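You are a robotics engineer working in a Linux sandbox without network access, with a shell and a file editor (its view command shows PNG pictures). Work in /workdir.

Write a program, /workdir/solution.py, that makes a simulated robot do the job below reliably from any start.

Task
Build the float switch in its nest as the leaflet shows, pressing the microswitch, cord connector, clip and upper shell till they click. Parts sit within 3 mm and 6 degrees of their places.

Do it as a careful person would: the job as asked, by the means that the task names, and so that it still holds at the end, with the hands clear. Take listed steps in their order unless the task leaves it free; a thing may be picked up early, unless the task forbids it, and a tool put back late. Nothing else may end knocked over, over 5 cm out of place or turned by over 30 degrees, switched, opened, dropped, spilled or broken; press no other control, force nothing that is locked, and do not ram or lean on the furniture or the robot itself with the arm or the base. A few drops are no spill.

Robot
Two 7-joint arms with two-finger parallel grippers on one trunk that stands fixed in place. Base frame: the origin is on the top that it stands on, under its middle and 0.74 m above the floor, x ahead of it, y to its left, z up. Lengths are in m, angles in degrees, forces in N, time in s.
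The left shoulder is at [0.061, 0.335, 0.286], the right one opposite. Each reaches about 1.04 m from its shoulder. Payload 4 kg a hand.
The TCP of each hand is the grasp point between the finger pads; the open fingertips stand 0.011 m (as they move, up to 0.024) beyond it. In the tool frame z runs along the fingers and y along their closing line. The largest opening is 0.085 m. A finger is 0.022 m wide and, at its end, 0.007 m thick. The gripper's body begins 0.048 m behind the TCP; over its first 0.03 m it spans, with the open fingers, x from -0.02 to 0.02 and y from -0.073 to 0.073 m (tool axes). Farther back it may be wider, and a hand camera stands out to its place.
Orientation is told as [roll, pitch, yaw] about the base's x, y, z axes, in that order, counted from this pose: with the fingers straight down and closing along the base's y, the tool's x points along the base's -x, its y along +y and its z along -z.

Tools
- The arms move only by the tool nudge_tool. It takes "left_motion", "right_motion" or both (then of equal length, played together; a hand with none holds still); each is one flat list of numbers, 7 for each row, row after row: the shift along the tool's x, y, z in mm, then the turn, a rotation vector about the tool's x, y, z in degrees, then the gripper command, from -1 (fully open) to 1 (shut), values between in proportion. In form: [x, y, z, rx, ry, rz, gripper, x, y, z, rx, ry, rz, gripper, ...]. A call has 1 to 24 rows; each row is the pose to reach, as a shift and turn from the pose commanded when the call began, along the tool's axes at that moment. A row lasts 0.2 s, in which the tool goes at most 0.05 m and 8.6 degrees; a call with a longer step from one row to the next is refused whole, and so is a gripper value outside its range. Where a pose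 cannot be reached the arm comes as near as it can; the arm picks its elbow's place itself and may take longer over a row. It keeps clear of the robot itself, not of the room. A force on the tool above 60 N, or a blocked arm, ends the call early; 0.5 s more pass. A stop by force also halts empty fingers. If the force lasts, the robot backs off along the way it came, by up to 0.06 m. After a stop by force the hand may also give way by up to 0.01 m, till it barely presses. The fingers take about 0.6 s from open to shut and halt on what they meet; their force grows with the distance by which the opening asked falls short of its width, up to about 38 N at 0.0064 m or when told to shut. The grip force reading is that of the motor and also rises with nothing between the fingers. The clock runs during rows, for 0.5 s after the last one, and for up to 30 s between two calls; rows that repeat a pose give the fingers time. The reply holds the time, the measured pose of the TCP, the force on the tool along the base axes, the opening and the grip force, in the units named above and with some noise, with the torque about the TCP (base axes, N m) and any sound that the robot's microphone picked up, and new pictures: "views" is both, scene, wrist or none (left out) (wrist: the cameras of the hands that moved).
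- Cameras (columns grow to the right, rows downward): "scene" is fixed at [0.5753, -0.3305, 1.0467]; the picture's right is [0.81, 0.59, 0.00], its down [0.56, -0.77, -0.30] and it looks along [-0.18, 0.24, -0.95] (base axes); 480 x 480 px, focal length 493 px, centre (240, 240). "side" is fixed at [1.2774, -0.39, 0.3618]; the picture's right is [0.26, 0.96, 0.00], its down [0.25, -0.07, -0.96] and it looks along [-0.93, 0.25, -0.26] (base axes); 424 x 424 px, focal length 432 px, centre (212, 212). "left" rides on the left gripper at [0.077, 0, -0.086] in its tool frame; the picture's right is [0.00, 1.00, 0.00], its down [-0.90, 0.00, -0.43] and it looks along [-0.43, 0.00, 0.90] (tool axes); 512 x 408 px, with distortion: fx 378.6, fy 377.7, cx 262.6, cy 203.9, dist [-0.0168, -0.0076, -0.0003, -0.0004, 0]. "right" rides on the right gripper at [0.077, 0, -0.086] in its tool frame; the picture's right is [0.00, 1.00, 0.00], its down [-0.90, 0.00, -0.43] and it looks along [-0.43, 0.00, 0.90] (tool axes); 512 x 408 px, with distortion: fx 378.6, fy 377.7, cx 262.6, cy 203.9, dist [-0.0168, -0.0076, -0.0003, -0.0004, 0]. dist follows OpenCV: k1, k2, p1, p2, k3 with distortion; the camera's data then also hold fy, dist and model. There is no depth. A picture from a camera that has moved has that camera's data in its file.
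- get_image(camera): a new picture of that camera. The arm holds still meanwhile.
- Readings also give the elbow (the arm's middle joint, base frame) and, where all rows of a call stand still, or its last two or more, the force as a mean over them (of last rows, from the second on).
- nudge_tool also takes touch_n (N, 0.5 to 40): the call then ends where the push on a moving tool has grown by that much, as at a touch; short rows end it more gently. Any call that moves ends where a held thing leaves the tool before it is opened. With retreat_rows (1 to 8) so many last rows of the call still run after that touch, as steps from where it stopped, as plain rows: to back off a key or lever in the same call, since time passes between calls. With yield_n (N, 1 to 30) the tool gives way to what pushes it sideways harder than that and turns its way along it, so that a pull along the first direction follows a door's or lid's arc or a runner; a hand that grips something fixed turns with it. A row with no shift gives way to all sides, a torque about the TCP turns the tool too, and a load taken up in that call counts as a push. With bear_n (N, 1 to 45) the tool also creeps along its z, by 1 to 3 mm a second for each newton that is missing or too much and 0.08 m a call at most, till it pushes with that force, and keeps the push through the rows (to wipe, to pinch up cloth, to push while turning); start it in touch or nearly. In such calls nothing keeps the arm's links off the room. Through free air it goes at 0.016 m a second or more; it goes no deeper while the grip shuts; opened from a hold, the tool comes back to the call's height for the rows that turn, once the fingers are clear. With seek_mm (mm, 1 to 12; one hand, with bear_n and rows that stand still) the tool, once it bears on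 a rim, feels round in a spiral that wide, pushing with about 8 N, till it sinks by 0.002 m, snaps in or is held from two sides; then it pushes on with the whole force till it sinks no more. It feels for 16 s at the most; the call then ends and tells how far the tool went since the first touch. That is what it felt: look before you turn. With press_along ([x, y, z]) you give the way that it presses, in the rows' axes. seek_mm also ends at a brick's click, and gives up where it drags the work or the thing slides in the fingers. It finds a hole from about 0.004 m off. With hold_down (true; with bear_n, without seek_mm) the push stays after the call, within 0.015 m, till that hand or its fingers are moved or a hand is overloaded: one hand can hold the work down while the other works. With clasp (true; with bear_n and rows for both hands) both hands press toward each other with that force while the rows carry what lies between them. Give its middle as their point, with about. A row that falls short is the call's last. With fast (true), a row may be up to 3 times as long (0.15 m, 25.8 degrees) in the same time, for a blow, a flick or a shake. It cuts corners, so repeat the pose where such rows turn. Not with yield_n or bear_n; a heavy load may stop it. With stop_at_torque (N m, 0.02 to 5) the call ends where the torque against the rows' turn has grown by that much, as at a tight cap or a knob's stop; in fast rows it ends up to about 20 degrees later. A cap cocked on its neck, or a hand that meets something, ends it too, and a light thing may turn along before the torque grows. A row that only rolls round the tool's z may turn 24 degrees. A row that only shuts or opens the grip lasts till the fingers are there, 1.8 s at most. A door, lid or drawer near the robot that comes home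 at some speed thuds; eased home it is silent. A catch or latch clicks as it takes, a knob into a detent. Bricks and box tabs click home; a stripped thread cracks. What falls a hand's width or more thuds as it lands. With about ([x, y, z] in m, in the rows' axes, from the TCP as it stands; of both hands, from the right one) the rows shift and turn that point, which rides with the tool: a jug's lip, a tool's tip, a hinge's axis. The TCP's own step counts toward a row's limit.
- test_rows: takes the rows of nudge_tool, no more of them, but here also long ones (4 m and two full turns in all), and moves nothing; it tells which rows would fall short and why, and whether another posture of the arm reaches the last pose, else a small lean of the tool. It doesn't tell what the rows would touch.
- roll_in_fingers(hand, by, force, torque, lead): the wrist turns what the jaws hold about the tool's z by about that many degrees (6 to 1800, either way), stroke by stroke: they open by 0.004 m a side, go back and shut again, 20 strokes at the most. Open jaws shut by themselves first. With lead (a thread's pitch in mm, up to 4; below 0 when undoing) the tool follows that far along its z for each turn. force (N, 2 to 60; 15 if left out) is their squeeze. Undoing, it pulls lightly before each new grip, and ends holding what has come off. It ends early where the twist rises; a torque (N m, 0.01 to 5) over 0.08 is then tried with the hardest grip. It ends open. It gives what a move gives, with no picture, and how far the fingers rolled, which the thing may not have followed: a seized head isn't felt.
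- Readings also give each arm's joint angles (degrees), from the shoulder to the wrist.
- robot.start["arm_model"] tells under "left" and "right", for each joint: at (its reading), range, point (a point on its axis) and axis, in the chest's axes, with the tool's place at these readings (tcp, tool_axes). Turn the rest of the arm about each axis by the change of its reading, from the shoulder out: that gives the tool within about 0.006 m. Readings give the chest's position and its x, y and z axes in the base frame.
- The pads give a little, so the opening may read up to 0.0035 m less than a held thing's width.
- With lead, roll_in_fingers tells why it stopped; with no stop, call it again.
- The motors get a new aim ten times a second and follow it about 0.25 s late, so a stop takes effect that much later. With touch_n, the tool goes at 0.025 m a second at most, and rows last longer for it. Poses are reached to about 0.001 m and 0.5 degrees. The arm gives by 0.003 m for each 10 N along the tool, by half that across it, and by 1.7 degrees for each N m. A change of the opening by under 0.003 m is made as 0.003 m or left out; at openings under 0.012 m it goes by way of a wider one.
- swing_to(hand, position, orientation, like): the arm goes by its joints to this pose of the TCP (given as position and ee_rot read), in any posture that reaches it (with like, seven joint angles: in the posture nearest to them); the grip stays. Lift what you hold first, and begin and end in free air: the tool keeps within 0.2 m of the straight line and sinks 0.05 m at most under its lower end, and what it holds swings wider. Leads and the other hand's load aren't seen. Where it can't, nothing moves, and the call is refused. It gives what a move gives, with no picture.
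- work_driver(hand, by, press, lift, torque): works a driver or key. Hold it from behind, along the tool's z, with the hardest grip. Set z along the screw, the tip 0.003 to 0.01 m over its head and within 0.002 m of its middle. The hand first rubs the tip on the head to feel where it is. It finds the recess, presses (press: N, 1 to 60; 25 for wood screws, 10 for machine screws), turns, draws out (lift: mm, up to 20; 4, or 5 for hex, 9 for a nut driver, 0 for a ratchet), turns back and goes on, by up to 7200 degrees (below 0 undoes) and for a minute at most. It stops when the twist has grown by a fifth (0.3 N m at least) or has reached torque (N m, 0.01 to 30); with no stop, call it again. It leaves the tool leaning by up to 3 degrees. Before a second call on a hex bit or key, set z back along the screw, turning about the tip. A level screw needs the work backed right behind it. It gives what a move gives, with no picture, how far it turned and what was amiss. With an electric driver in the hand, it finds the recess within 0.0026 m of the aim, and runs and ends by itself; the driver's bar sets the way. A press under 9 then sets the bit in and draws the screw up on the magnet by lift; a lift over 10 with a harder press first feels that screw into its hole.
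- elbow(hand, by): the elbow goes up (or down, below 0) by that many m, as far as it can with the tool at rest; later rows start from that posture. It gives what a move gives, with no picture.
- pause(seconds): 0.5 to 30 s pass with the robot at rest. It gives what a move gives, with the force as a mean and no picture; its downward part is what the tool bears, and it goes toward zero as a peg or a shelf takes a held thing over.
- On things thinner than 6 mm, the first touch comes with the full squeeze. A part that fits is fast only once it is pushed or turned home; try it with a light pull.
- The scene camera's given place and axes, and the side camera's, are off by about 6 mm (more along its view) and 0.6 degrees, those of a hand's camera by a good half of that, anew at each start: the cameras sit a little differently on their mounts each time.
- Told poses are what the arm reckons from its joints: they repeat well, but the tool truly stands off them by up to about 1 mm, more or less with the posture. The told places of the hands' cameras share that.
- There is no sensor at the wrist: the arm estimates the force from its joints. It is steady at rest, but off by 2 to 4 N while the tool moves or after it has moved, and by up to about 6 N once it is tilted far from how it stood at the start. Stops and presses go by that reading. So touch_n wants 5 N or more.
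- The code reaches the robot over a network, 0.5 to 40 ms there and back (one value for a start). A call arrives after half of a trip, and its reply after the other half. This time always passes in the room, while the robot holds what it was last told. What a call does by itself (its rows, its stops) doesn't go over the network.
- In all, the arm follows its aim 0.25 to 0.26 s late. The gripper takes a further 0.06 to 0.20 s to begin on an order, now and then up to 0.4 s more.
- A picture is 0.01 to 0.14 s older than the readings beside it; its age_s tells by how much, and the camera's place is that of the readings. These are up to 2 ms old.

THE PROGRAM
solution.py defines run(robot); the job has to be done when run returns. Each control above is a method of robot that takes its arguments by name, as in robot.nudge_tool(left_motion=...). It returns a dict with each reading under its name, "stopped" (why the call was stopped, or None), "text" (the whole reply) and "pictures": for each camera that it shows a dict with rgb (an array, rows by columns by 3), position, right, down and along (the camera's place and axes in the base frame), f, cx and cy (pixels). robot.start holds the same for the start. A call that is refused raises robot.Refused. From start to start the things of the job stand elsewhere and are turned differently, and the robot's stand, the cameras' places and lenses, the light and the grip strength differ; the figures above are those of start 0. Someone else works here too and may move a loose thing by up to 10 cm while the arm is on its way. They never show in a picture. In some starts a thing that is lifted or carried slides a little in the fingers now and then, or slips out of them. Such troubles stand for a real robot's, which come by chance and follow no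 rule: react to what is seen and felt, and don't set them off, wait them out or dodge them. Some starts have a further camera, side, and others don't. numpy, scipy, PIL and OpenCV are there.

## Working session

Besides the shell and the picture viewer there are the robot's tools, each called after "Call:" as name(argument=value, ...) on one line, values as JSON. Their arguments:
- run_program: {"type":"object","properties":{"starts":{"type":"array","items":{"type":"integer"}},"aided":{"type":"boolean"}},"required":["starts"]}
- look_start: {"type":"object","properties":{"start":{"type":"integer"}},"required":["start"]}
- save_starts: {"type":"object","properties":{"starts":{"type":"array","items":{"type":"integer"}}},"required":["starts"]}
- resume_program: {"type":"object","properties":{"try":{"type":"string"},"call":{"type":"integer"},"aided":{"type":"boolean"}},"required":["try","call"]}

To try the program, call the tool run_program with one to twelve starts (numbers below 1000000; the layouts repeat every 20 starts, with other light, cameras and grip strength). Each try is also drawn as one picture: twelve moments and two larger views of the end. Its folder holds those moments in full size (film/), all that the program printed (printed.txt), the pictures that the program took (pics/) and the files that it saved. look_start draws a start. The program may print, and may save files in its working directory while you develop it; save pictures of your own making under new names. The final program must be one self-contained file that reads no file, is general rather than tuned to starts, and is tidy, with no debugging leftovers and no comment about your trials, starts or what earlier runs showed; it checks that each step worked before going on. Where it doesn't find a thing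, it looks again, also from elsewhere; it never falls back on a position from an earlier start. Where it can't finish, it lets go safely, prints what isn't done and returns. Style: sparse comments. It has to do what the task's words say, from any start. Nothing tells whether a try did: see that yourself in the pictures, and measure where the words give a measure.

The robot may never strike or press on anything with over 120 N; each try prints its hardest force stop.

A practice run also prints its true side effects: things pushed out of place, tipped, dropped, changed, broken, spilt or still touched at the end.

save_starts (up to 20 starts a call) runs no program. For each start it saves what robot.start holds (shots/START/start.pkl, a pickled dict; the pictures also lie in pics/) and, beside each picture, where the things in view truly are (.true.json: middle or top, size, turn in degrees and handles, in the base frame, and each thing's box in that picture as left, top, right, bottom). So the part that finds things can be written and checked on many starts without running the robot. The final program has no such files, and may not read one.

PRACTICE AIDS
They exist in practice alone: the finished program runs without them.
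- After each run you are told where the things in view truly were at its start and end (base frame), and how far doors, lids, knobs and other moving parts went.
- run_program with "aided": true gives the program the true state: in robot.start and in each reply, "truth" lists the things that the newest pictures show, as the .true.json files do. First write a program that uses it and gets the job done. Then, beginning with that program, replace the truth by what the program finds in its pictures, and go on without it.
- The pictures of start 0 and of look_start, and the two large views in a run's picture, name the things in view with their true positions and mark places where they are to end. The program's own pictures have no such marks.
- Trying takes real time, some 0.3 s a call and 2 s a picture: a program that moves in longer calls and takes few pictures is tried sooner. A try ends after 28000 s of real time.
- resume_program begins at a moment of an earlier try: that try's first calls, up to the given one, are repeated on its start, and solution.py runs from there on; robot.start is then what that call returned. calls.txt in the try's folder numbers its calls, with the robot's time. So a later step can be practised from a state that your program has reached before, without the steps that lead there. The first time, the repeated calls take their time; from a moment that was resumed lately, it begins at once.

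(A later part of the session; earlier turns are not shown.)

```bash
cd /workdir && cat src/30_view.py src/35_chart.py
```

```text
# ---------------------------------------------------------------- pictures

def log_colour(rgb):
    r, g, b = np.moveaxis(np.log(rgb + 8), -1, 0)
    return np.stack([(r + g + b) / 3, r - g, b - g], axis=-1).astype(np.float32)


def bench_colour(colours):
    """The bench is the greenest large surface in a picture."""
    if len(colours) < 50:
        return np.zeros(3, np.float32)
    grey = colours[:, 1] + colours[:, 2]
    bench = np.median(colours[grey <= np.percentile(grey, 50)], axis=0)
    off = np.linalg.norm(colours[:, 1:] - bench[1:], axis=1)
    return np.median(colours[off <= max(0.05, off.min())], axis=0)


class View:
    """A picture with its camera; a hand camera's pose follows its arm's calibration."""

    def __init__(self, picture, arm=None):
        axes = np.array([picture['right'], picture['down'], picture['along']], float).T
        self.told = frame(Rotation.from_matrix(axes).as_matrix(), picture['position'])
        self.arm = arm
        self.f = np.array([picture['f'], picture.get('fy', picture['f'])], float)
        self.c = np.array([picture['cx'], picture['cy']], float) - (0 if arm else 0.5)
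        self.dist = np.array(picture.get('dist', np.zeros(5)), float)
        self.rgb = np.asarray(picture['rgb'])[..., :3].astype(np.float32)
        self.size = np.array(self.rgb.shape[1::-1])
        light = self.rgb.mean(2)
        r, g, b = self.rgb.transpose(2, 0, 1) / (light + 25)
        tint = cv2.GaussianBlur(np.dstack([r - g, (r + g) / 2 - b]), (0, 0), 0.9)
        shade = cv2.GaussianBlur(2 * np.sqrt((light + 25) / 130), (0, 0), 0.6)
        self.features = np.dstack([shade, 1.3 * tint[..., 0], 0.9 * tint[..., 1]])
        self.tool = self.told @ inv(CAMERA)
        self.fingers = finger_model(arm.width).faces(self.tool) if arm else np.zeros((0, 3, 3))

    @property
    def pose(self):
        return self.told @ self.arm.mount if self.arm else self.told

    def oriented(self):
        """Saturated contrast across eight directions, spread by a pixel or two."""
        gx, gy = (cv2.Sobel(self.features, cv2.CV_32F, *d) / 8 for d in ((1, 0), (0, 1)))
        c = np.array([np.linalg.norm(gx * math.cos(a) + gy * math.sin(a), axis=2) for a in np.arange(8) * np.pi / 8])
        c = np.maximum(c - 0.5 * np.roll(c, 4, axis=0), 0)
        return np.array([cv2.GaussianBlur(cv2.dilate(m, np.ones((3, 3))), (0, 0), 0.8) for m in c / (c + 0.04)])

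    def pixels(self, cam):
        x, y = (cam[..., :2] / np.maximum(cam[..., 2:], 0.01)).T
        k1, k2, p1, p2, k3 = self.dist
        r2 = np.minimum(x * x + y * y, 1.5)
        s = 1 + r2 * (k1 + r2 * (k2 + r2 * k3))
        bent = np.array([x * s + 2 * p1 * x * y + p2 * (r2 + 2 * x * x), y * s + p1 * (r2 + 2 * y * y) + 2 * p2 * x * y])
        return bent.T * self.f + self.c

    def project(self, pts):
        return self.pixels(apply(inv(self.pose), pts))

    def ground(self, uv, z=0.0):
        """Where the rays through pixels meet a level plane."""
        K = np.array([[self.f[0], 0, self.c[0]], [0, self.f[1], self.c[1]], [0, 0, 1]])
        xy = cv2.undistortPoints(np.array(uv, float).reshape(-1, 1, 2), K, self.dist)[:, 0]
        T = self.pose
        rays = np.c_[xy, np.ones(len(xy))] @ T[:3, :3].T
        return (T[:3, 3] + rays * ((z - T[2, 3]) / np.minimum(rays[:, 2:], -0.01))).reshape(*np.shape(uv)[:-1], 3)

    def inside(self, uv, margin=0):
        return np.all((uv >= margin) & (uv <= self.size - 1 - margin), axis=-1)

    def covered(self, spheres=(), faces=()):
        """A mask of the pixels behind the fingers, some spheres and some triangles."""
        mask = np.zeros(self.size[::-1], np.uint8)
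        for *centre, radius in spheres:
            x, y, z = apply(inv(self.pose), centre)
            if z > radius and math.hypot(x, y) < 1.2 * z:
                uv = self.project([centre])[0]
                cv2.circle(mask, (int(uv[0]), int(uv[1])), int(self.f[0] * radius * math.hypot(x, y, z) / z ** 2), 1, -1)
        triangles = np.vstack([self.fingers, *faces])
        cam = apply(inv(self.pose), triangles.reshape(-1, 3))
        uv = np.clip(self.pixels(cam), -3000, 3000).reshape(-1, 3, 2)
        for corners in uv[(cam[:, 2].reshape(-1, 3) > 0.01).all(1)]:
            cv2.fillConvexPoly(mask, np.round(corners).astype(np.int32), 1)
        return cv2.dilate(mask, np.ones((3, 3))).astype(np.float32)

    def sample(self, image, uv):
        flat = uv.reshape(-1, uv.shape[-2], 2).astype(np.float32)
        out = cv2.remap(image, flat[..., 0], flat[..., 1], cv2.INTER_LINEAR, borderMode=cv2.BORDER_REPLICATE)
        return out.reshape(uv.shape[:-1] + image.shape[2:])


class Edges:
    """A model's visible edge points in one view, with the picture's contrast across each."""
    STEP = 0.5

    def __init__(self, view, model, T, reach, others=(), spacing=3.5):
        self.view, self.reach = view, reach
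        eye = view.pose[:3, 3]
        local_eye = apply(inv(T), eye)
        self.scale = np.linalg.norm(local_eye - model.middle) / view.f[0]
        local, along = model.outline(local_eye, spacing * self.scale)
        pts = apply(T, local)
        uv = view.project(pts)
        tangent = unit(view.project(apply(T, local + 1e-4 * along)) - uv)
        normal = tangent[:, ::-1] * [1, -1]
        keep = view.inside(uv, 4) & ~hidden(eye, pts, model.faces(T))
        cover = np.vstack([view.fingers, *others])
        if len(cover) and keep.any():
            across = normal @ view.pose[:3, :2].T * 2.5 * self.scale
            lifted = pts + unit(eye - pts) * 0.001
            keep &= ~(hidden(eye, lifted + across, cover) | hidden(eye, lifted - across, cover))
        self.local, self.uv, self.normal, tangent = local[keep], uv[keep], normal[keep], tangent[keep]
        self.offsets = np.arange(-reach - 1, reach + 1.01, self.STEP)
        self.contrast = np.zeros((len(self.uv), len(self.offsets)))
        if reach and len(self.uv):
            spots = self.uv[:, None] + self.offsets[None, :, None] * self.normal[:, None]
            profile = np.mean([view.sample(view.features, spots + k * tangent[:, None])
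                               for k in (-1.5, -0.5, 0.5, 1.5)], axis=0)
            self.contrast[:, 1:-1] = np.linalg.norm(profile[:, 2:] - profile[:, :-2], axis=2)

    def moved(self, T):
        """How far each point lies along its normal at another pose, in pixels."""
        return ((self.view.project(apply(T, self.local)) - self.uv) * self.normal).sum(1)

    def match(self, spread):
        """The offset of the likeliest contrast peak for each point, and its weight."""
        c = self.contrast
        peak = np.zeros(c.shape, bool)
        peak[:, 2:-2] = (c[:, 2:-2] >= c[:, 1:-3]) & (c[:, 2:-2] > c[:, 3:-1])
        merit = peak * c / (c + 0.1) * np.exp(-0.5 * (self.offsets / spread) ** 2)
        k = np.clip(merit.argmax(1), 1, c.shape[1] - 2)
        i = np.arange(len(c))
        a, b, e = c[i, k - 1], c[i, k], c[i, k + 1]
        fine = np.clip(0.5 * (a - e) / np.minimum(a - 2 * b + e, -1e-6), -0.5, 0.5)
        return self.offsets[k] + fine * self.STEP, (merit[i, k] > 0) * b ** 2 / (b ** 2 + 0.04 ** 2)



def fit(views, model, T, sigma, anchor=None, others=(), spreads=(3, 2, 1.3, 1, 0.8)):
    """The pose near T that lays a model's edges on the pictures' edges, and the share of them found.

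    sigma is how far T may be off (mm and degrees) along and about the anchor's axes.
    """
    anchor = T if anchor is None else anchor
    scale = np.r_[np.multiply(sigma[:3], MM), np.radians(sigma[3:])]
    x, found = np.zeros(6), [0.0]

    def at(x):
        return anchor @ twist(x * scale) @ inv(anchor) @ T

    for spread in spreads:
        H, b, found = np.eye(6), -x, []
        for view in views:
            edges = Edges(view, model, at(x), int(2 * spread + 2), others)
            if len(edges.uv) > 5:
                d, w = edges.match(spread)
                found += list(w * np.exp(-0.5 * (d / 0.7) ** 2))
                w = w / (1 + (d / (0.6 * spread)) ** 2) ** 2
                J = np.array([edges.moved(at(x + 0.01 * u)) for u in np.eye(6)]) / 0.01
                H, b = H + (J * w) @ J.T, b + J @ (w * d)
        x = x + np.linalg.solve(H, b)
    return at(x), float(np.sum(found) / max(len(found), 25))


def search(view, model, poses, reach, others=(), level=True):
    """Slides each pose over the picture by up to reach (m); the best places, best first, with their scores."""
    eye = view.pose[:3, 3]
    r = int(np.clip(reach * view.f[0] / np.linalg.norm(eye - poses[0][:3, 3]), 2, 70))
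    windows = np.lib.stride_tricks.sliding_window_view(
        np.pad(view.oriented, ((0, 0), (r, r), (r, r))), (2 * r + 1, 2 * r + 1), axis=(1, 2))
    ranked = []
    for T in poses:
        edges = Edges(view, model, T, 0, others, spacing=3 + np.ptp(model.vertices) / 0.04)
        if len(edges.uv) < 8:
            continue
        u, v = np.round(edges.uv).astype(int).T
        k = np.round(np.arctan2(edges.normal[:, 1], edges.normal[:, 0]) * 8 / np.pi).astype(int) % 8
        score = windows[k, v, u].sum(0) / (len(u) + 5)
        best = np.array(np.unravel_index(score.argmax(), score.shape))[::-1] - r
        middle = apply(T, model.middle)
        if level:
            by = view.ground(view.project(middle[None]) + best, middle[2])[0] - middle
        else:
            by = view.pose[:3, :2] @ (best / view.f) * ((middle - eye) @ view.pose[:3, 2])
        ranked.append((float(score.max()), shift(*by) @ T))
    return sorted(ranked, key=lambda item: -item[0])

class Chart:
    """A picture laid flat on the bench, as brightness, redness and blueness relative to the bench's own."""
    CELL = 0.002

    def __init__(self, view, spheres, faces=()):
        corners = view.ground(oblong(0, view.size[0], 0, view.size[1]))[:, :2]
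        self.origin = np.clip(corners.min(0), (-0.25, -0.9), (1.0, 0.6))
        far = np.clip(corners.max(0), self.origin + 0.05, (1.1, 0.7))
        x, y = np.meshgrid(*(np.arange(a, b, self.CELL) for a, b in zip(self.origin, far)))
        pts = np.dstack([x, y, np.full(x.shape, 0.009)])
        uv = view.project(pts.reshape(-1, 3)).reshape(*x.shape, 2)
        self.known = view.inside(uv, 2) & (view.sample(view.covered(spheres, faces), uv) == 0)
        coarse = self.CELL * view.f[0] / max(view.pose[2, 3], 0.05)
        rgb = cv2.GaussianBlur(view.rgb, (0, 0), 0.45 * coarse) if coarse > 1.5 else view.rgb
        colour = log_colour(view.sample(rgb, uv))
        bench = bench_colour(colour[self.known])
        plain = self.known & (np.linalg.norm((colour - bench) * [0.08, 1, 1], axis=2) < 0.05)
        self.colour = colour - bench - self.mean(colour - bench, plain, 0.018, 0.02)
        self.odd = np.clip(np.linalg.norm(self.colour * [0.25, 1, 1], axis=2) / 0.05 - 1, 0, 1)
        self.pts = pts

    def mean(self, image, where, size, floor=1e-3):
        w = where.astype(np.float32)
        total, weight = (cv2.GaussianBlur(m, (0, 0), size / self.CELL) for m in (image * w[..., None], w))
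        return total / (weight + floor)[..., None]

    def band(self, image, inner, outer):
        """The mean of an image over a ring round each cell, and how much of that ring is in sight."""
        n = int(outer / self.CELL) + 1
        r = np.hypot(*np.mgrid[-n:n + 1, -n:n + 1]) * self.CELL
        kernel = ((r >= inner) & (r <= outer)).astype(np.float32)
        w = self.known.astype(np.float32)[..., None]
        sums = cv2.filter2D(np.dstack([np.atleast_3d(image) * w, w]), -1, kernel / kernel.sum(),
                            borderType=cv2.BORDER_CONSTANT)
        return sums[..., :-1] / (sums[..., -1:] + 1e-3), sums[..., -1]

    def spots(self, part):
        """Places that look like a part, as (misfit, position), the likeliest first."""
        core, seen = self.band(self.colour, 0, part.core)
        around, seen_around = self.band(self.odd, part.radius + 0.004, part.radius + 0.01)
        misfit = part.mismatch(core) + (4 * around[..., 0]) ** 2 + 6 * (1 - seen) + 2 * (1 - seen_around)
        misfit = cv2.GaussianBlur(np.where(seen > 0.3, misfit, 50).astype(np.float32), (0, 0), 0.6)
        lowest = (misfit == ndimage.minimum_filter(misfit, int(2 * part.radius / self.CELL) + 7)) & (misfit < 16)
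        found = []
        for row, column in zip(*np.nonzero(lowest)):
            n = int(part.radius / self.CELL)
            near = np.s_[max(row - n, 0):row + n + 1, max(column - n, 0):column + n + 1]
            w = np.exp((misfit[row, column] - misfit[near]) / 3)
            found.append((float(misfit[row, column]), np.tensordot(w, self.pts[near]) / w.sum() * [1, 1, 0]))
        return sorted(found, key=lambda spot: spot[0])

    def pattern(self, image, patches, yaws, allowed=lambda pts, yaw: True):
        """Where weighted polygons (mm) best match an image that runs from -1 to 1: a pose and a score."""
        image = cv2.blur((image * self.known).astype(np.float32), (2, 2))[::2, ::2]
        pts, cell = self.pts[::2, ::2], 2 * self.CELL / MM
        n = int(max(np.linalg.norm(p, axis=1).max() for p, _ in patches) / cell) + 1
        best = (np.eye(4), -1.0)
        for yaw in yaws:
            kernel = np.zeros((4 * (2 * n + 1),) * 2, np.float32)
            for polygon, weight in patches:
                corners = 4 * (polygon @ turn(z=yaw)[:2, :2].T / cell + n) + 1.5
                cv2.fillPoly(kernel, [np.round(corners).astype(np.int32)], weight)
            kernel = cv2.resize(kernel, (2 * n + 1,) * 2, interpolation=cv2.INTER_AREA)
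            score = cv2.filter2D(image, -1, kernel / np.abs(kernel).sum(), borderType=cv2.BORDER_CONSTANT)
            score = score * allowed(pts, yaw)
            if score.max() > best[1]:
                x, y, _ = pts.reshape(-1, 3)[score.argmax()]
                best = (shift(x, y) @ turn(z=yaw), float(score.max()))
        return best

    def nest(self):
        bright = np.clip(self.colour[..., 0] / 0.12 - 1.2, -1, 1)
        patches = [(oblong(-92, 102, -62, 62), -1), (oblong(-80, 90, -50, 50), 1), (egg(SHELL, 7), -2), (egg(SHELL), 0)]
        T, _ = self.pattern(bright, patches, range(0, 360, 8))
        return self.pattern(bright, patches, heading(T) + np.r_[-6:7:2, 174:187:2])

    def leaflet(self, nest):
        """The middle of the leaflet's foot, with +y toward its back."""
        light, red, blue = np.moveaxis(self.colour, 2, 0)
        paper = np.clip(np.minimum(light / 0.12 - 1.2, (0.055 - blue) / 0.02), -1, 1)
        patches = [(oblong(-230, 230, -25, 15), -1), (oblong(-210, 210, 0, 15), 1.7)]

        def faces_nest(pts, yaw):
            across, depth = np.moveaxis((pts - nest[:3, 3]) @ turn(z=yaw)[:3, :2], 2, 0)
            return (0.06 < depth) & (depth < 0.45) & (np.abs(across) < 0.35)

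        T, _ = self.pattern(paper, patches, range(0, 360, 4), faces_nest)
        return self.pattern(paper, patches, heading(T) + np.arange(-3, 4), faces_nest)
```

```bash
cd /workdir && cat src/40_arm.py src/50_cell.py
```

```text
# ---------------------------------------------------------------- arms

def hand_spheres(opening):
    """Spheres (x, y, z, radius in the tool frame) that cover the gripper and its cameras."""
    half = opening / 2
    rows = [(0, 0, -0.125, 0.045), (0, 0, -0.08, 0.043), (0.077, 0, -0.092, 0.028), (0.05, 0, -0.12, 0.025),
            (0.05, 0.025, -0.165, 0.032), (0.05, -0.025, -0.165, 0.032), (-0.05, 0, -0.11, 0.028)]
    for s in (-1, 1):
        rows += [(0, s * (half + 0.005), 0.005, 0.013), (0, s * (half + 0.012), -0.02, 0.017),
                 (0, s * (half * 0.5 + 0.033), -0.055, 0.022)]
    return np.array(rows)


MAST = np.array([(0, 0, 0.03, 0.06), (0.055, 0, 0.09, 0.04), (-0.08, 0, 0.1, 0.05), (-0.1, 0, 0.72, 0.11)]
                + [(-0.005 - 0.2 * z, 0, z, 0.035) for z in np.arange(0.1, 0.7, 0.04)])


def gap(a, b):
    """Least distance between two sets of spheres."""
    return (np.linalg.norm(a[:, None, :3] - b[None, :, :3], axis=2) - a[:, None, 3] - b[None, :, 3]).min()


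class Chain:
    """Kinematics of one arm in the base frame."""

    def __init__(self, start, side):
        m = start['arm_model'][side]
        chest = frame(np.array(start['chest axes'], float).T, start['chest position'])
        self.mirror = 1 if side == 'right' else -1
        self.at = np.array(m['at'], float)
        self.low, self.high = np.array(m['range'], float).T
        self.point = apply(chest, m['point'])
        self.axis = unit(np.array(m['axis'], float) @ chest[:3, :3].T)
        self.tool = chest @ frame(Rotation.from_matrix(np.array(m['tool_axes']).T).as_matrix(), m['tcp'])
        self.K = np.array([np.cross(np.eye(3), a) for a in self.axis])
        self.K2 = self.K @ self.K
        self.foot = self.point[0, :2]

    def forward(self, q):
        a = np.radians(q - self.at)[:, None, None]
        steps = np.eye(3) + np.sin(a) * self.K + (1 - np.cos(a)) * self.K2
        R, t = np.eye(3), np.zeros(3)
        pts, axes = np.empty((7, 3)), np.empty((7, 3))
        for i in range(7):
            pts[i], axes[i] = R @ self.point[i] + t, R @ self.axis[i]
            R = R @ steps[i]
            t = pts[i] - R @ self.point[i]
        return frame(R, t) @ self.tool, pts, axes

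    def solve(self, T, swivel=0.0, seed=None):
        """Elbow-up joint angles for a tool pose, with the third joint at swivel; None if out of reach."""
        wrist = T[:3, 3] - 0.3095 * T[:3, 2]
        out = wrist - [*self.foot, self.point[1, 2]]
        span = np.linalg.norm(out)
        if not 0.247 < span < 0.728:
            return None
        if seed is None:
            j1 = self.mirror * math.degrees(math.atan2(out[1], out[0]))
            j4 = 180 - math.degrees(math.acos((0.2758 - span ** 2) / 0.2645))
            j2 = math.degrees(math.acos(out[2] / span) - math.acos((0.0783 + span ** 2) / (0.8416 * span)))
            j7 = wrap(self.mirror * heading(T) - j1)
            seed = [j1, j2, 0, j4, 0, 180 - j2 - j4, j7]
        q = np.array(seed, float)
        free = np.arange(7) != 2
        for _ in range(60):
            q[2] += np.clip(swivel - q[2], -10, 10)
            now, pts, axes = self.forward(q)
            e = np.r_[T[:3, 3] - now[:3, 3], 0.3 * np.radians(rotvec(T @ inv(now)))]
            if np.linalg.norm(e) < 1e-4 and q[2] == swivel:
                q[6] = wrap(q[6])
                return q if self.within(q) else None
            J = np.vstack([np.cross(axes, now[:3, 3] - pts).T, 0.3 * axes.T])[:, free]
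            dq = J.T @ np.linalg.solve(J @ J.T + 2e-5 * np.eye(6), e)
            q[free] += np.degrees(dq * min(1, 0.3 / np.abs(dq).max()))
        return None

    def within(self, q):
        margin = np.array([5, 5, 5, 1, 5, 3, 8])
        return bool(np.all(q > self.low + margin) and np.all(q < self.high - margin))

    def spheres(self, q, opening=0.085):
        """Spheres over the base, the links and the hand, and the tool's pose."""
        T, pts, _ = self.forward(q)
        base = np.array([(*self.foot, z, 0.055) for z in np.arange(0.03, 0.32, 0.045)])
        links = [np.c_[np.linspace(pts[a], pts[b], n)[1:], np.full(n - 1, r)]
                 for a, b, n, r in ((1, 3, 9, 0.058), (3, 5, 8, 0.053), (5, 6, 5, 0.046))]
        hand = hand_spheres(opening)
        hand[:, :3] = apply(T, hand[:, :3])
        return base, np.vstack(links), hand, T


class Arm:
    """One arm: its readings, its camera, straight moves of the tool and planned swings."""

    def __init__(self, cell, side):
        self.cell, self.side = cell, side
        self.chain = Chain(cell.robot.start, side)
        self.grip, self.load = -1.0, None
        self.mount, self.calibrated = np.eye(4), False
        self.offsets = [np.zeros(3)]
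        self.view(cell.robot.start['pictures'][side])
        self.offsets.pop(0)
        self.aim = self.pose

    def read(self, key):
        return np.array(self.cell.last[f'{self.side}_{key}'], float)

    @property
    def offset(self):
        """The told TCP stands a little off the told camera, which agrees better with the pictures."""
        return np.mean(self.offsets, axis=0)

    @property
    def pose(self):
        return shift(*self.read('position') - self.offset) @ turn(*self.read('ee_rot')) @ DOWN

    @property
    def joints(self):
        return self.read('joint angles')

    @property
    def width(self):
        return float(self.read('width'))

    @property
    def other(self):
        return next(a for a in self.cell.arms if a is not self)

    def view(self, picture):
        view = View(picture, self)
        self.offsets.append(self.read('position') - view.tool[:3, 3])
        return view

    def look(self):
        return self.view(self.cell.robot.get_image(camera=self.side)['pictures'][self.side])

    def calibrate(self):
        """Finds how the camera sits on the hand from its pictures of the finger pads."""
        found = []
        for width in (0.07, 0.055, 0.04, 0.025, 0.06, 0.045, 0.03):
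            self.open(width)
            view, pads = self.look(), pad_model(self.width)
            view.fingers = view.fingers[:0]
            _, T = search(view, pads, [view.tool @ shift(z=z * MM) for z in range(-12, 13, 4)], 0.014, level=False)[0]
            T, share = fit([view], pads, T, (5, 5, 5, 0.35, 0.35, 0.35), view.tool, spreads=(4, 3, 2, 1.3, 1, 0.8, 0.8))
            mount = inv(CAMERA) @ inv(T) @ view.pose
            note('mount', self.side, mount[:3, 3] / MM, rotvec(mount), share)  # dbg
            if share > 0.45:
                found.append(np.r_[mount[:3, 3], np.radians(rotvec(mount))])
            if len(found) == 4:
                self.mount, self.calibrated = twist(np.median(found, axis=0)), True
                return
        raise Trouble(f'the {self.side} camera does not show its fingers')

    def settle(self, aim):
        """Keeps track of the commanded pose, which rows count from."""
        off = inv(aim) @ self.pose
        near = np.linalg.norm(off[:3, 3]) < 0.0015 and np.linalg.norm(rotvec(off)) < 0.8
        self.aim = aim if near and not self.cell.last['stopped'] else self.pose
        if self.load and self.width < self.load.width - 0.005:
            part, self.load = self.load, None
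            part.pose, part.spot = None, self.pose[:3, 3] * [1, 1, 0]
            raise Trouble(f'the {part.name} slipped out of the fingers')

    def rows(self, poses, **options):
        """Plays poses of the tool; tells whether it ran to the end."""
        steps = [inv(self.aim) @ T for T in poses]
        flat = [float(v) for D in steps for v in (*D[:3, 3] / MM, *rotvec(D), self.grip)]
        reply = self.cell.call('nudge_tool', **{f'{self.side}_motion': flat}, **options)
        self.settle(poses[-1])
        return not reply['stopped']

    def between(self, a, b, pace):
        D = inv(a) @ b
        v = np.r_[D[:3, 3], np.radians(rotvec(D))]
        n = max(1, math.ceil(np.linalg.norm(v[:3]) / pace), math.ceil(np.linalg.norm(v[3:]) / 0.1))
        return [a @ twist(v * i / n) for i in range(1, n + 1)]

    def play(self, poses, **options):
        return all(self.rows(poses[i:i + 24], **options) for i in range(0, len(poses), 24))

    def line(self, T, pace=0.02, **options):
        return self.play(self.between(self.aim, T, pace) + [T], **options)

    def rise(self, by, **options):
        return self.line(shift(z=by) @ self.aim, **options)

    def feel(self, T, slow=0.01, force=7):
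        """Goes to a pose, slowly over the last stretch, and stops at a touch; tells whether it got there."""
        way = T[:3, 3] - self.aim[:3, 3]
        near = shift(*-unit(way) * min(slow, np.linalg.norm(way))) @ T
        return self.play(self.between(self.aim, near, 0.005) + self.between(near, T, 0.001) + [T], touch_n=force)

    def open(self, width):
        self.grip, self.load = float(np.clip(1 - width / 0.0425, -1, 1)), None
        self.rows([self.aim] * 2)

    def clearance(self, q, opening=0.085, others=None):
        """Least distance of the arm in a posture from the room, the mast and the other arm."""
        base, links, hand, _ = self.chain.spheres(q, opening)
        body = np.vstack([links, hand])
        others = self.other.joints if others is None else others
        fixed = np.vstack([MAST, *self.other.chain.spheres(others)[:3]])
        return min(gap(body, fixed), gap(hand, base), self.cell.room_gap(body))

    def path_clear(self, a, b, floor, opening, need):
        n = max(2, int(np.abs(b - a)[:6].max() / 3), int(abs(b[6] - a[6]) / 12))
        for q in np.linspace(a, b, n + 1)[1:]:
            if self.chain.forward(q)[0][2, 3] < floor or self.clearance(q, opening) < need:
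                return False
        return True

    def level_path(self, a, b):
        """Postures between two others that keep the tool's height as on a straight line."""
        za, zb = (self.chain.forward(q)[0][2, 3] for q in (a, b))
        mid = (a + b) / 2
        T = self.chain.forward(mid)[0]
        sag = T[2, 3] - (za + zb) / 2
        if abs(sag) < 0.006 + 0.15 * abs(za - zb) or max(abs(a[2]), abs(b[2])) > 50:
            return [b]
        q = self.chain.solve(shift(z=-sag) @ T, mid[2], mid)
        return [b] if q is None else self.level_path(a, q) + self.level_path(q, b)

    def route(self, goal, opening):
        start = self.joints
        ends = [self.chain.forward(q)[0] for q in (start, goal)]
        floor = min(T[2, 3] for T in ends) - 0.012
        need = min(0.012, self.clearance(start, opening) - 0.003, self.clearance(goal, opening) - 0.003)

        def through(vias):
            path = [start]
            for q in [*vias, goal]:
                path += self.level_path(path[-1], q)
            ok = all(self.path_clear(a, b, floor, opening, need) for a, b in zip(path, path[1:]))
            return path[1:] if ok else None

        path = through([])
        if path:
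            return path
        rng = np.random.default_rng(0)
        for trial in range(400):
            spread = 0.04 + trial * 0.0008
            vias = []
            for share in ([rng.uniform(0.2, 0.8)] if trial % 3 == 0 else [rng.uniform(0, 0.3), rng.uniform(0.7, 1)]):
                q = start + share * (goal - start)
                p = self.chain.forward(q)[0][:3, 3] + rng.normal(size=3) * spread * [1, 1, 0]
                p[2] = max(p[2], floor + 0.012) + max(0, rng.normal() * (spread - 0.06))
                via = self.chain.solve(shift(*p) @ DOWN @ turn(z=180), float(np.clip(q[2], -40, 40)))
                if via is None:
                    via = self.chain.solve(shift(*p) @ DOWN @ turn(z=90), float(np.clip(q[2], -40, 40)))
                if via is not None:
                    via[6] = (start[6] if share < 0.3 else goal[6]) if len(vias) or share < 0.3 else q[6]
                    vias.append(via)
            if vias and all(self.clearance(q, opening) > need for q in vias):
                path = through(vias)
                if path:
                    return path
        raise Trouble(f'no free way for the {self.side} arm')

    def swing(self, goal):
        for q in self.route(goal, max(self.width, 0.03)):
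            T = self.chain.forward(q)[0]
            rpy = Rotation.from_matrix((T @ DOWN)[:3, :3]).as_euler('xyz', degrees=True)
            self.cell.call('swing_to', hand=self.side, position=(T[:3, 3] + self.offset).tolist(),
                           orientation=rpy.tolist(), like=q.tolist())
            self.settle(T)

    def posture(self, poses, opening=0.085, need=0.008, others=None):
        """Joint angles for the first pose, with an elbow that suits all of the poses, and a cost."""
        cost = None
        for swivel in (0, 20, -20, 40, -40):
            qs = []
            for T in poses:
                q = self.chain.solve(T, swivel, qs[-1] if qs else None)
                if q is None or (qs and abs(q[6] - qs[-1][6]) > 90):
                    break
                qs.append(q)
            else:
                room = min(self.clearance(q, opening, others) for q in qs)
                if room > need:
                    return qs[0], abs(swivel) / 40 + max(0, 0.04 - room) / 0.02
                cost = math.inf
        return None, cost

    def rests(self):
        """Folded postures that hold the hand high."""
        turns = (30, 60, 5) if self.side == 'left' else (-55, -20, 10)
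        return [np.array([j1, -6, 0, 66, 0, 108, np.clip(self.joints[6], -150, 150)]) for j1 in turns]

    def go(self, goal):
        """Swings to a posture, first rising clear of the bench."""
        if np.abs(goal - self.joints).max() > 1.5:
            low = self.cell.headroom(self.load) - (self.pose[2, 3] - tip_reach(self.width))
            if low > 0.004:
                self.rise(low)
            self.swing(goal)

    def park(self):
        if self.pose[2, 3] < 0.5:
            self.go(next((q for q in self.rests() if self.clearance(q) > 0.02), self.rests()[0]))


# ---------------------------------------------------------------- the bench and what is on it

NEST = Model(nest_solids())
NEST_BLOCKS = [Model([solid]) for solid in nest_solids()
               + [loft([level(circle(x, y, 5), z) for z in (0, 12)]) for x in (-71, 81) for y in (-41, 41)]]
SEAT = shift(z=0.008)
SHEET = Model([box(-215, 215, -3, 300, -1, 0)])
SHEET_SLOPE = 63.2
LYING = (4, 4, 0.5, 0.1, 0.1, 8)


class Cell:
    """The robot, and where the nest, the leaflet and the parts were last seen."""

    def __init__(self, robot):
        self.robot, self.last, self.clicks = robot, robot.start, 0
        self.arms = [Arm(self, 'right'), Arm(self, 'left')]
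        self.parts, self.built = leaflet_parts(), []
        self.nest = self.leaflet = None

    def call(self, name, **arguments):
        self.last = getattr(self.robot, name)(**arguments)
        trace(self, name, arguments)  # dbg
        self.clicks += sum(line.count('snap') + line.count('click')
                           for line in self.last['text'].splitlines() if line.startswith('heard'))
        return self.last

    def room_gap(self, spheres):
        """Least distance of spheres from the leaflet and the wall behind it."""
        z, radius = spheres[:, 2], spheres[:, 3]
        if self.leaflet is None:
            return (z - radius - 0.24).min()
        across, depth, _ = apply(inv(self.leaflet), spheres[:, :3]).T
        slope = math.radians(SHEET_SLOPE)
        sheet = np.max([z * math.cos(slope) - depth * math.sin(slope), z - 0.27, np.abs(across) - 0.22], axis=0)
        back = self.nest[:2, 1] * np.sign(self.nest[:2, 1] @ self.leaflet[:2, 1])
        wall = max(self.leaflet[:2, 3] @ back + 0.2, *(arm.chain.foot @ back + 0.11 for arm in self.arms))
        return (np.minimum(sheet, wall - spheres[:, :2] @ back) - radius).min()

    def height(self, pts, leave=None, margin=0.002):
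        """How high the nest and the parts stand at some places."""
        things = [apply(self.nest, block.vertices) for block in NEST_BLOCKS]
        for part in self.parts:
            if part is not leave and part.pose is not None:
                things.append(apply(part.pose, part.model.vertices))
            elif part is not leave and part.spot is not None:
                things.append(level(circle(*part.spot[:2], 0.7 * part.radius), part.model.high[2]))
        top = np.zeros(len(pts))
        for corners in things:
            if np.all(corners.min(0)[:2] - margin < pts.max(0)[:2]) and np.all(corners.max(0)[:2] + margin > pts.min(0)[:2]):
                sides = ConvexHull(corners[:, :2]).equations
                inside = (pts[:, :2] @ sides[:, :2].T + sides[:, 2]).max(1) < margin
                top[inside] = np.maximum(top[inside], corners[:, 2].max())
        return top

    def headroom(self, load=None):
        """The height at which the fingertips pass over everything on the bench."""
        top = max([0.029] + [p.pose[2, 3] + p.model.high[2] for p in self.built])
        return top + 0.02 + (load.grip_limit if load else 0.005)

    def body(self, viewer=None):
        """Spheres over the robot, but for the arm that holds the camera."""
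        spheres = [MAST[:-1]]
        for arm in self.arms:
            spheres += arm.chain.spheres(arm.joints, arm.width)[:1 if arm is viewer else 3]
        return np.vstack(spheres)

    def chart(self, view, spheres=None):
        fixed = [NEST.faces(self.nest), SHEET.faces(self.leaflet @ turn(x=SHEET_SLOPE)), *self.covers()]
        return Chart(view, self.body(view.arm) if spheres is None else spheres, fixed)

    def scene(self):
        view = View(self.robot.get_image(camera='scene')['pictures']['scene'])
        view.told = self.scene_fix @ view.told
        return view

    def survey(self):
        """Clears the scene camera's view and finds the nest, the leaflet and the parts."""
        for arm in self.arms:
            if arm.pose[2, 3] < 0.36:
                arm.rise(0.36 - arm.pose[2, 3], pace=0.03)
        for arm in self.arms:
            arm.park()
        self.scene_fix = np.eye(4)
        scene, spheres = self.scene(), self.body()
        chart = Chart(scene, spheres)
        self.nest, score = chart.nest()
        self.leaflet, leaflet_score = chart.leaflet(self.nest)
        note('nest', self.nest[:2, 3], heading(self.nest), score, 'leaflet', self.leaflet[:2, 3], heading(self.leaflet), leaflet_score)  # dbg
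        guess = self.nest
        view = self.look_at(self.nest[:3, 3], 0.1)
        options = search(view, NEST, [self.nest @ turn(z=a) for a in np.r_[-4:5:2, 176:185:2]], 0.03)
        self.nest, share = fit([view], NEST, options[0][1], (4, 4, 1, 0.1, 0.1, 2))
        note('nest', self.nest[:3, 3], heading(self.nest), share)  # dbg
        self.scene_fix = shift(*(self.nest - guess)[:2, 3])
        self.leaflet = self.scene_fix @ self.leaflet
        scene.told = self.scene_fix @ scene.told
        self.overview = self.chart(scene, spheres=spheres)
        for part in self.parts:
            part.spot = next((spot for misfit, spot in self.overview.spots(part) if misfit < 2), None)
            note('spot', part.name, part.spot)  # dbg

    def look_at(self, spot, height=0.07):
        """A hand camera's picture of a place, taken by the arm that gets there most easily."""
        options = []
        for arm in self.arms:
            out = unit(np.r_[spot[:2] - arm.chain.foot, 0])
            for extra, back, tilt in ((0, 0, 0), (0, 0.04, 8), (0.03, 0.07, 20), (0.06, -0.06, -15), (0.08, 0.12, 32)):
                tip = shift(*spot * [1, 1, 0] - back * out + (height + extra) * UP)
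                lean_out = twist(np.r_[0, 0, 0, math.radians(tilt) * np.cross(out, UP)])
                found = []
                for yaw in heading(arm.pose @ DOWN) + np.arange(0, 360, 45):
                    q, cost, rest = self.reach(arm, [tip @ lean_out @ turn(z=yaw) @ DOWN @ shift(z=-0.02)], 0.07)
                    if q is not None:
                        travel = np.abs(q - arm.joints).max() / 90 + 0.5 * (arm.other.pose[2, 3] < 0.5)
                        found.append((cost + travel + abs(tilt) / 4, arm, q, rest))
                options += found
                if found:
                    break
        if not options:
            raise Trouble('no hand camera can get there')
        _, arm, q, rest = min(options, key=lambda option: option[0])
        self.bring(arm, q, rest)
        return arm.look()

    def reach(self, arm, poses, opening):
        """A posture for the first of some poses, its cost, and where the other arm is to rest."""
        other = arm.other
        rests = ([other.joints] if other.pose[2, 3] > 0.5 else []) + other.rests()
        for k, rest in enumerate(rests):
            if other.clearance(rest, others=arm.rests()[0]) > 0.01:
                q, cost = arm.posture(poses, opening, others=rest)
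                if q is not None:
                    return q, cost + 0.3 * k, rest
                if cost is None:
                    break
        return None, math.inf, None

    def bring(self, arm, q, rest):
        if np.abs(arm.other.joints - rest)[:6].max() > 2:
            if arm.other.clearance(rest) < 0.01:
                arm.park()
            arm.other.go(rest)
        arm.go(q)
        if not arm.calibrated:
            arm.calibrate()

    def covers(self, leave=()):
        """The faces of the things that may hide others."""
        return [p.model.faces(p.pose) for p in self.built if p not in leave]

    def recognise(self, view, part, spot):
        """The pose of a part that stands within 2 cm of a spot, or None."""
        yaws = [0] if part.round else range(0, 360 // len(part.turns), 8)
        best, tried = (None, 0.0), []
        for _, T in search(view, part.model, [shift(*spot[:2]) @ turn(z=yaw) for yaw in yaws], 0.02):
            if len(tried) < 4 and all(abs(wrap(heading(T) - a)) > 20 for a in tried):
                tried.append(heading(T))
                best = max(best, fit([view], part.model, T, LYING), key=lambda result: result[1])
        note('recognise', part.name, best[1], None if best[0] is None else pose_text(best[0]))  # dbg
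        return best[0] if best[1] > 0.3 else None

    def find(self, part):
        """Measures where a part lies, and the parts that stand close by."""
        for spot in self.places(part):
            view = self.look_at(spot)
            chart = self.chart(view)
            for spot in [s for _, s in chart.spots(part)[:2]] + [spot]:
                part.pose = self.recognise(view, part, spot)
                if part.pose is not None:
                    part.spot = part.pose[:3, 3]
                    for other in self.parts:
                        if other is not part and other not in self.built:
                            self.notice(view, chart, other, part)
                    return
        raise Trouble(f'the {part.name} is nowhere to be seen')

    def notice(self, view, chart, other, part):
        for misfit, spot in chart.spots(other)[:1]:
            if misfit < 3 and part.radius < np.linalg.norm(spot - part.spot) < part.radius + other.radius + 0.04:
                T = self.recognise(view, other, spot)
                if T is not None:
                    other.pose, other.spot = T, T[:3, 3]

    def places(self, part):
        if part.spot is not None:
            yield part.spot
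        for attempt in range(2):
            for misfit, spot in self.chart(self.scene()).spots(part)[:3]:
                if misfit < 2 + 4 * attempt:
                    yield spot
            for arm in self.arms:
                arm.park()
```

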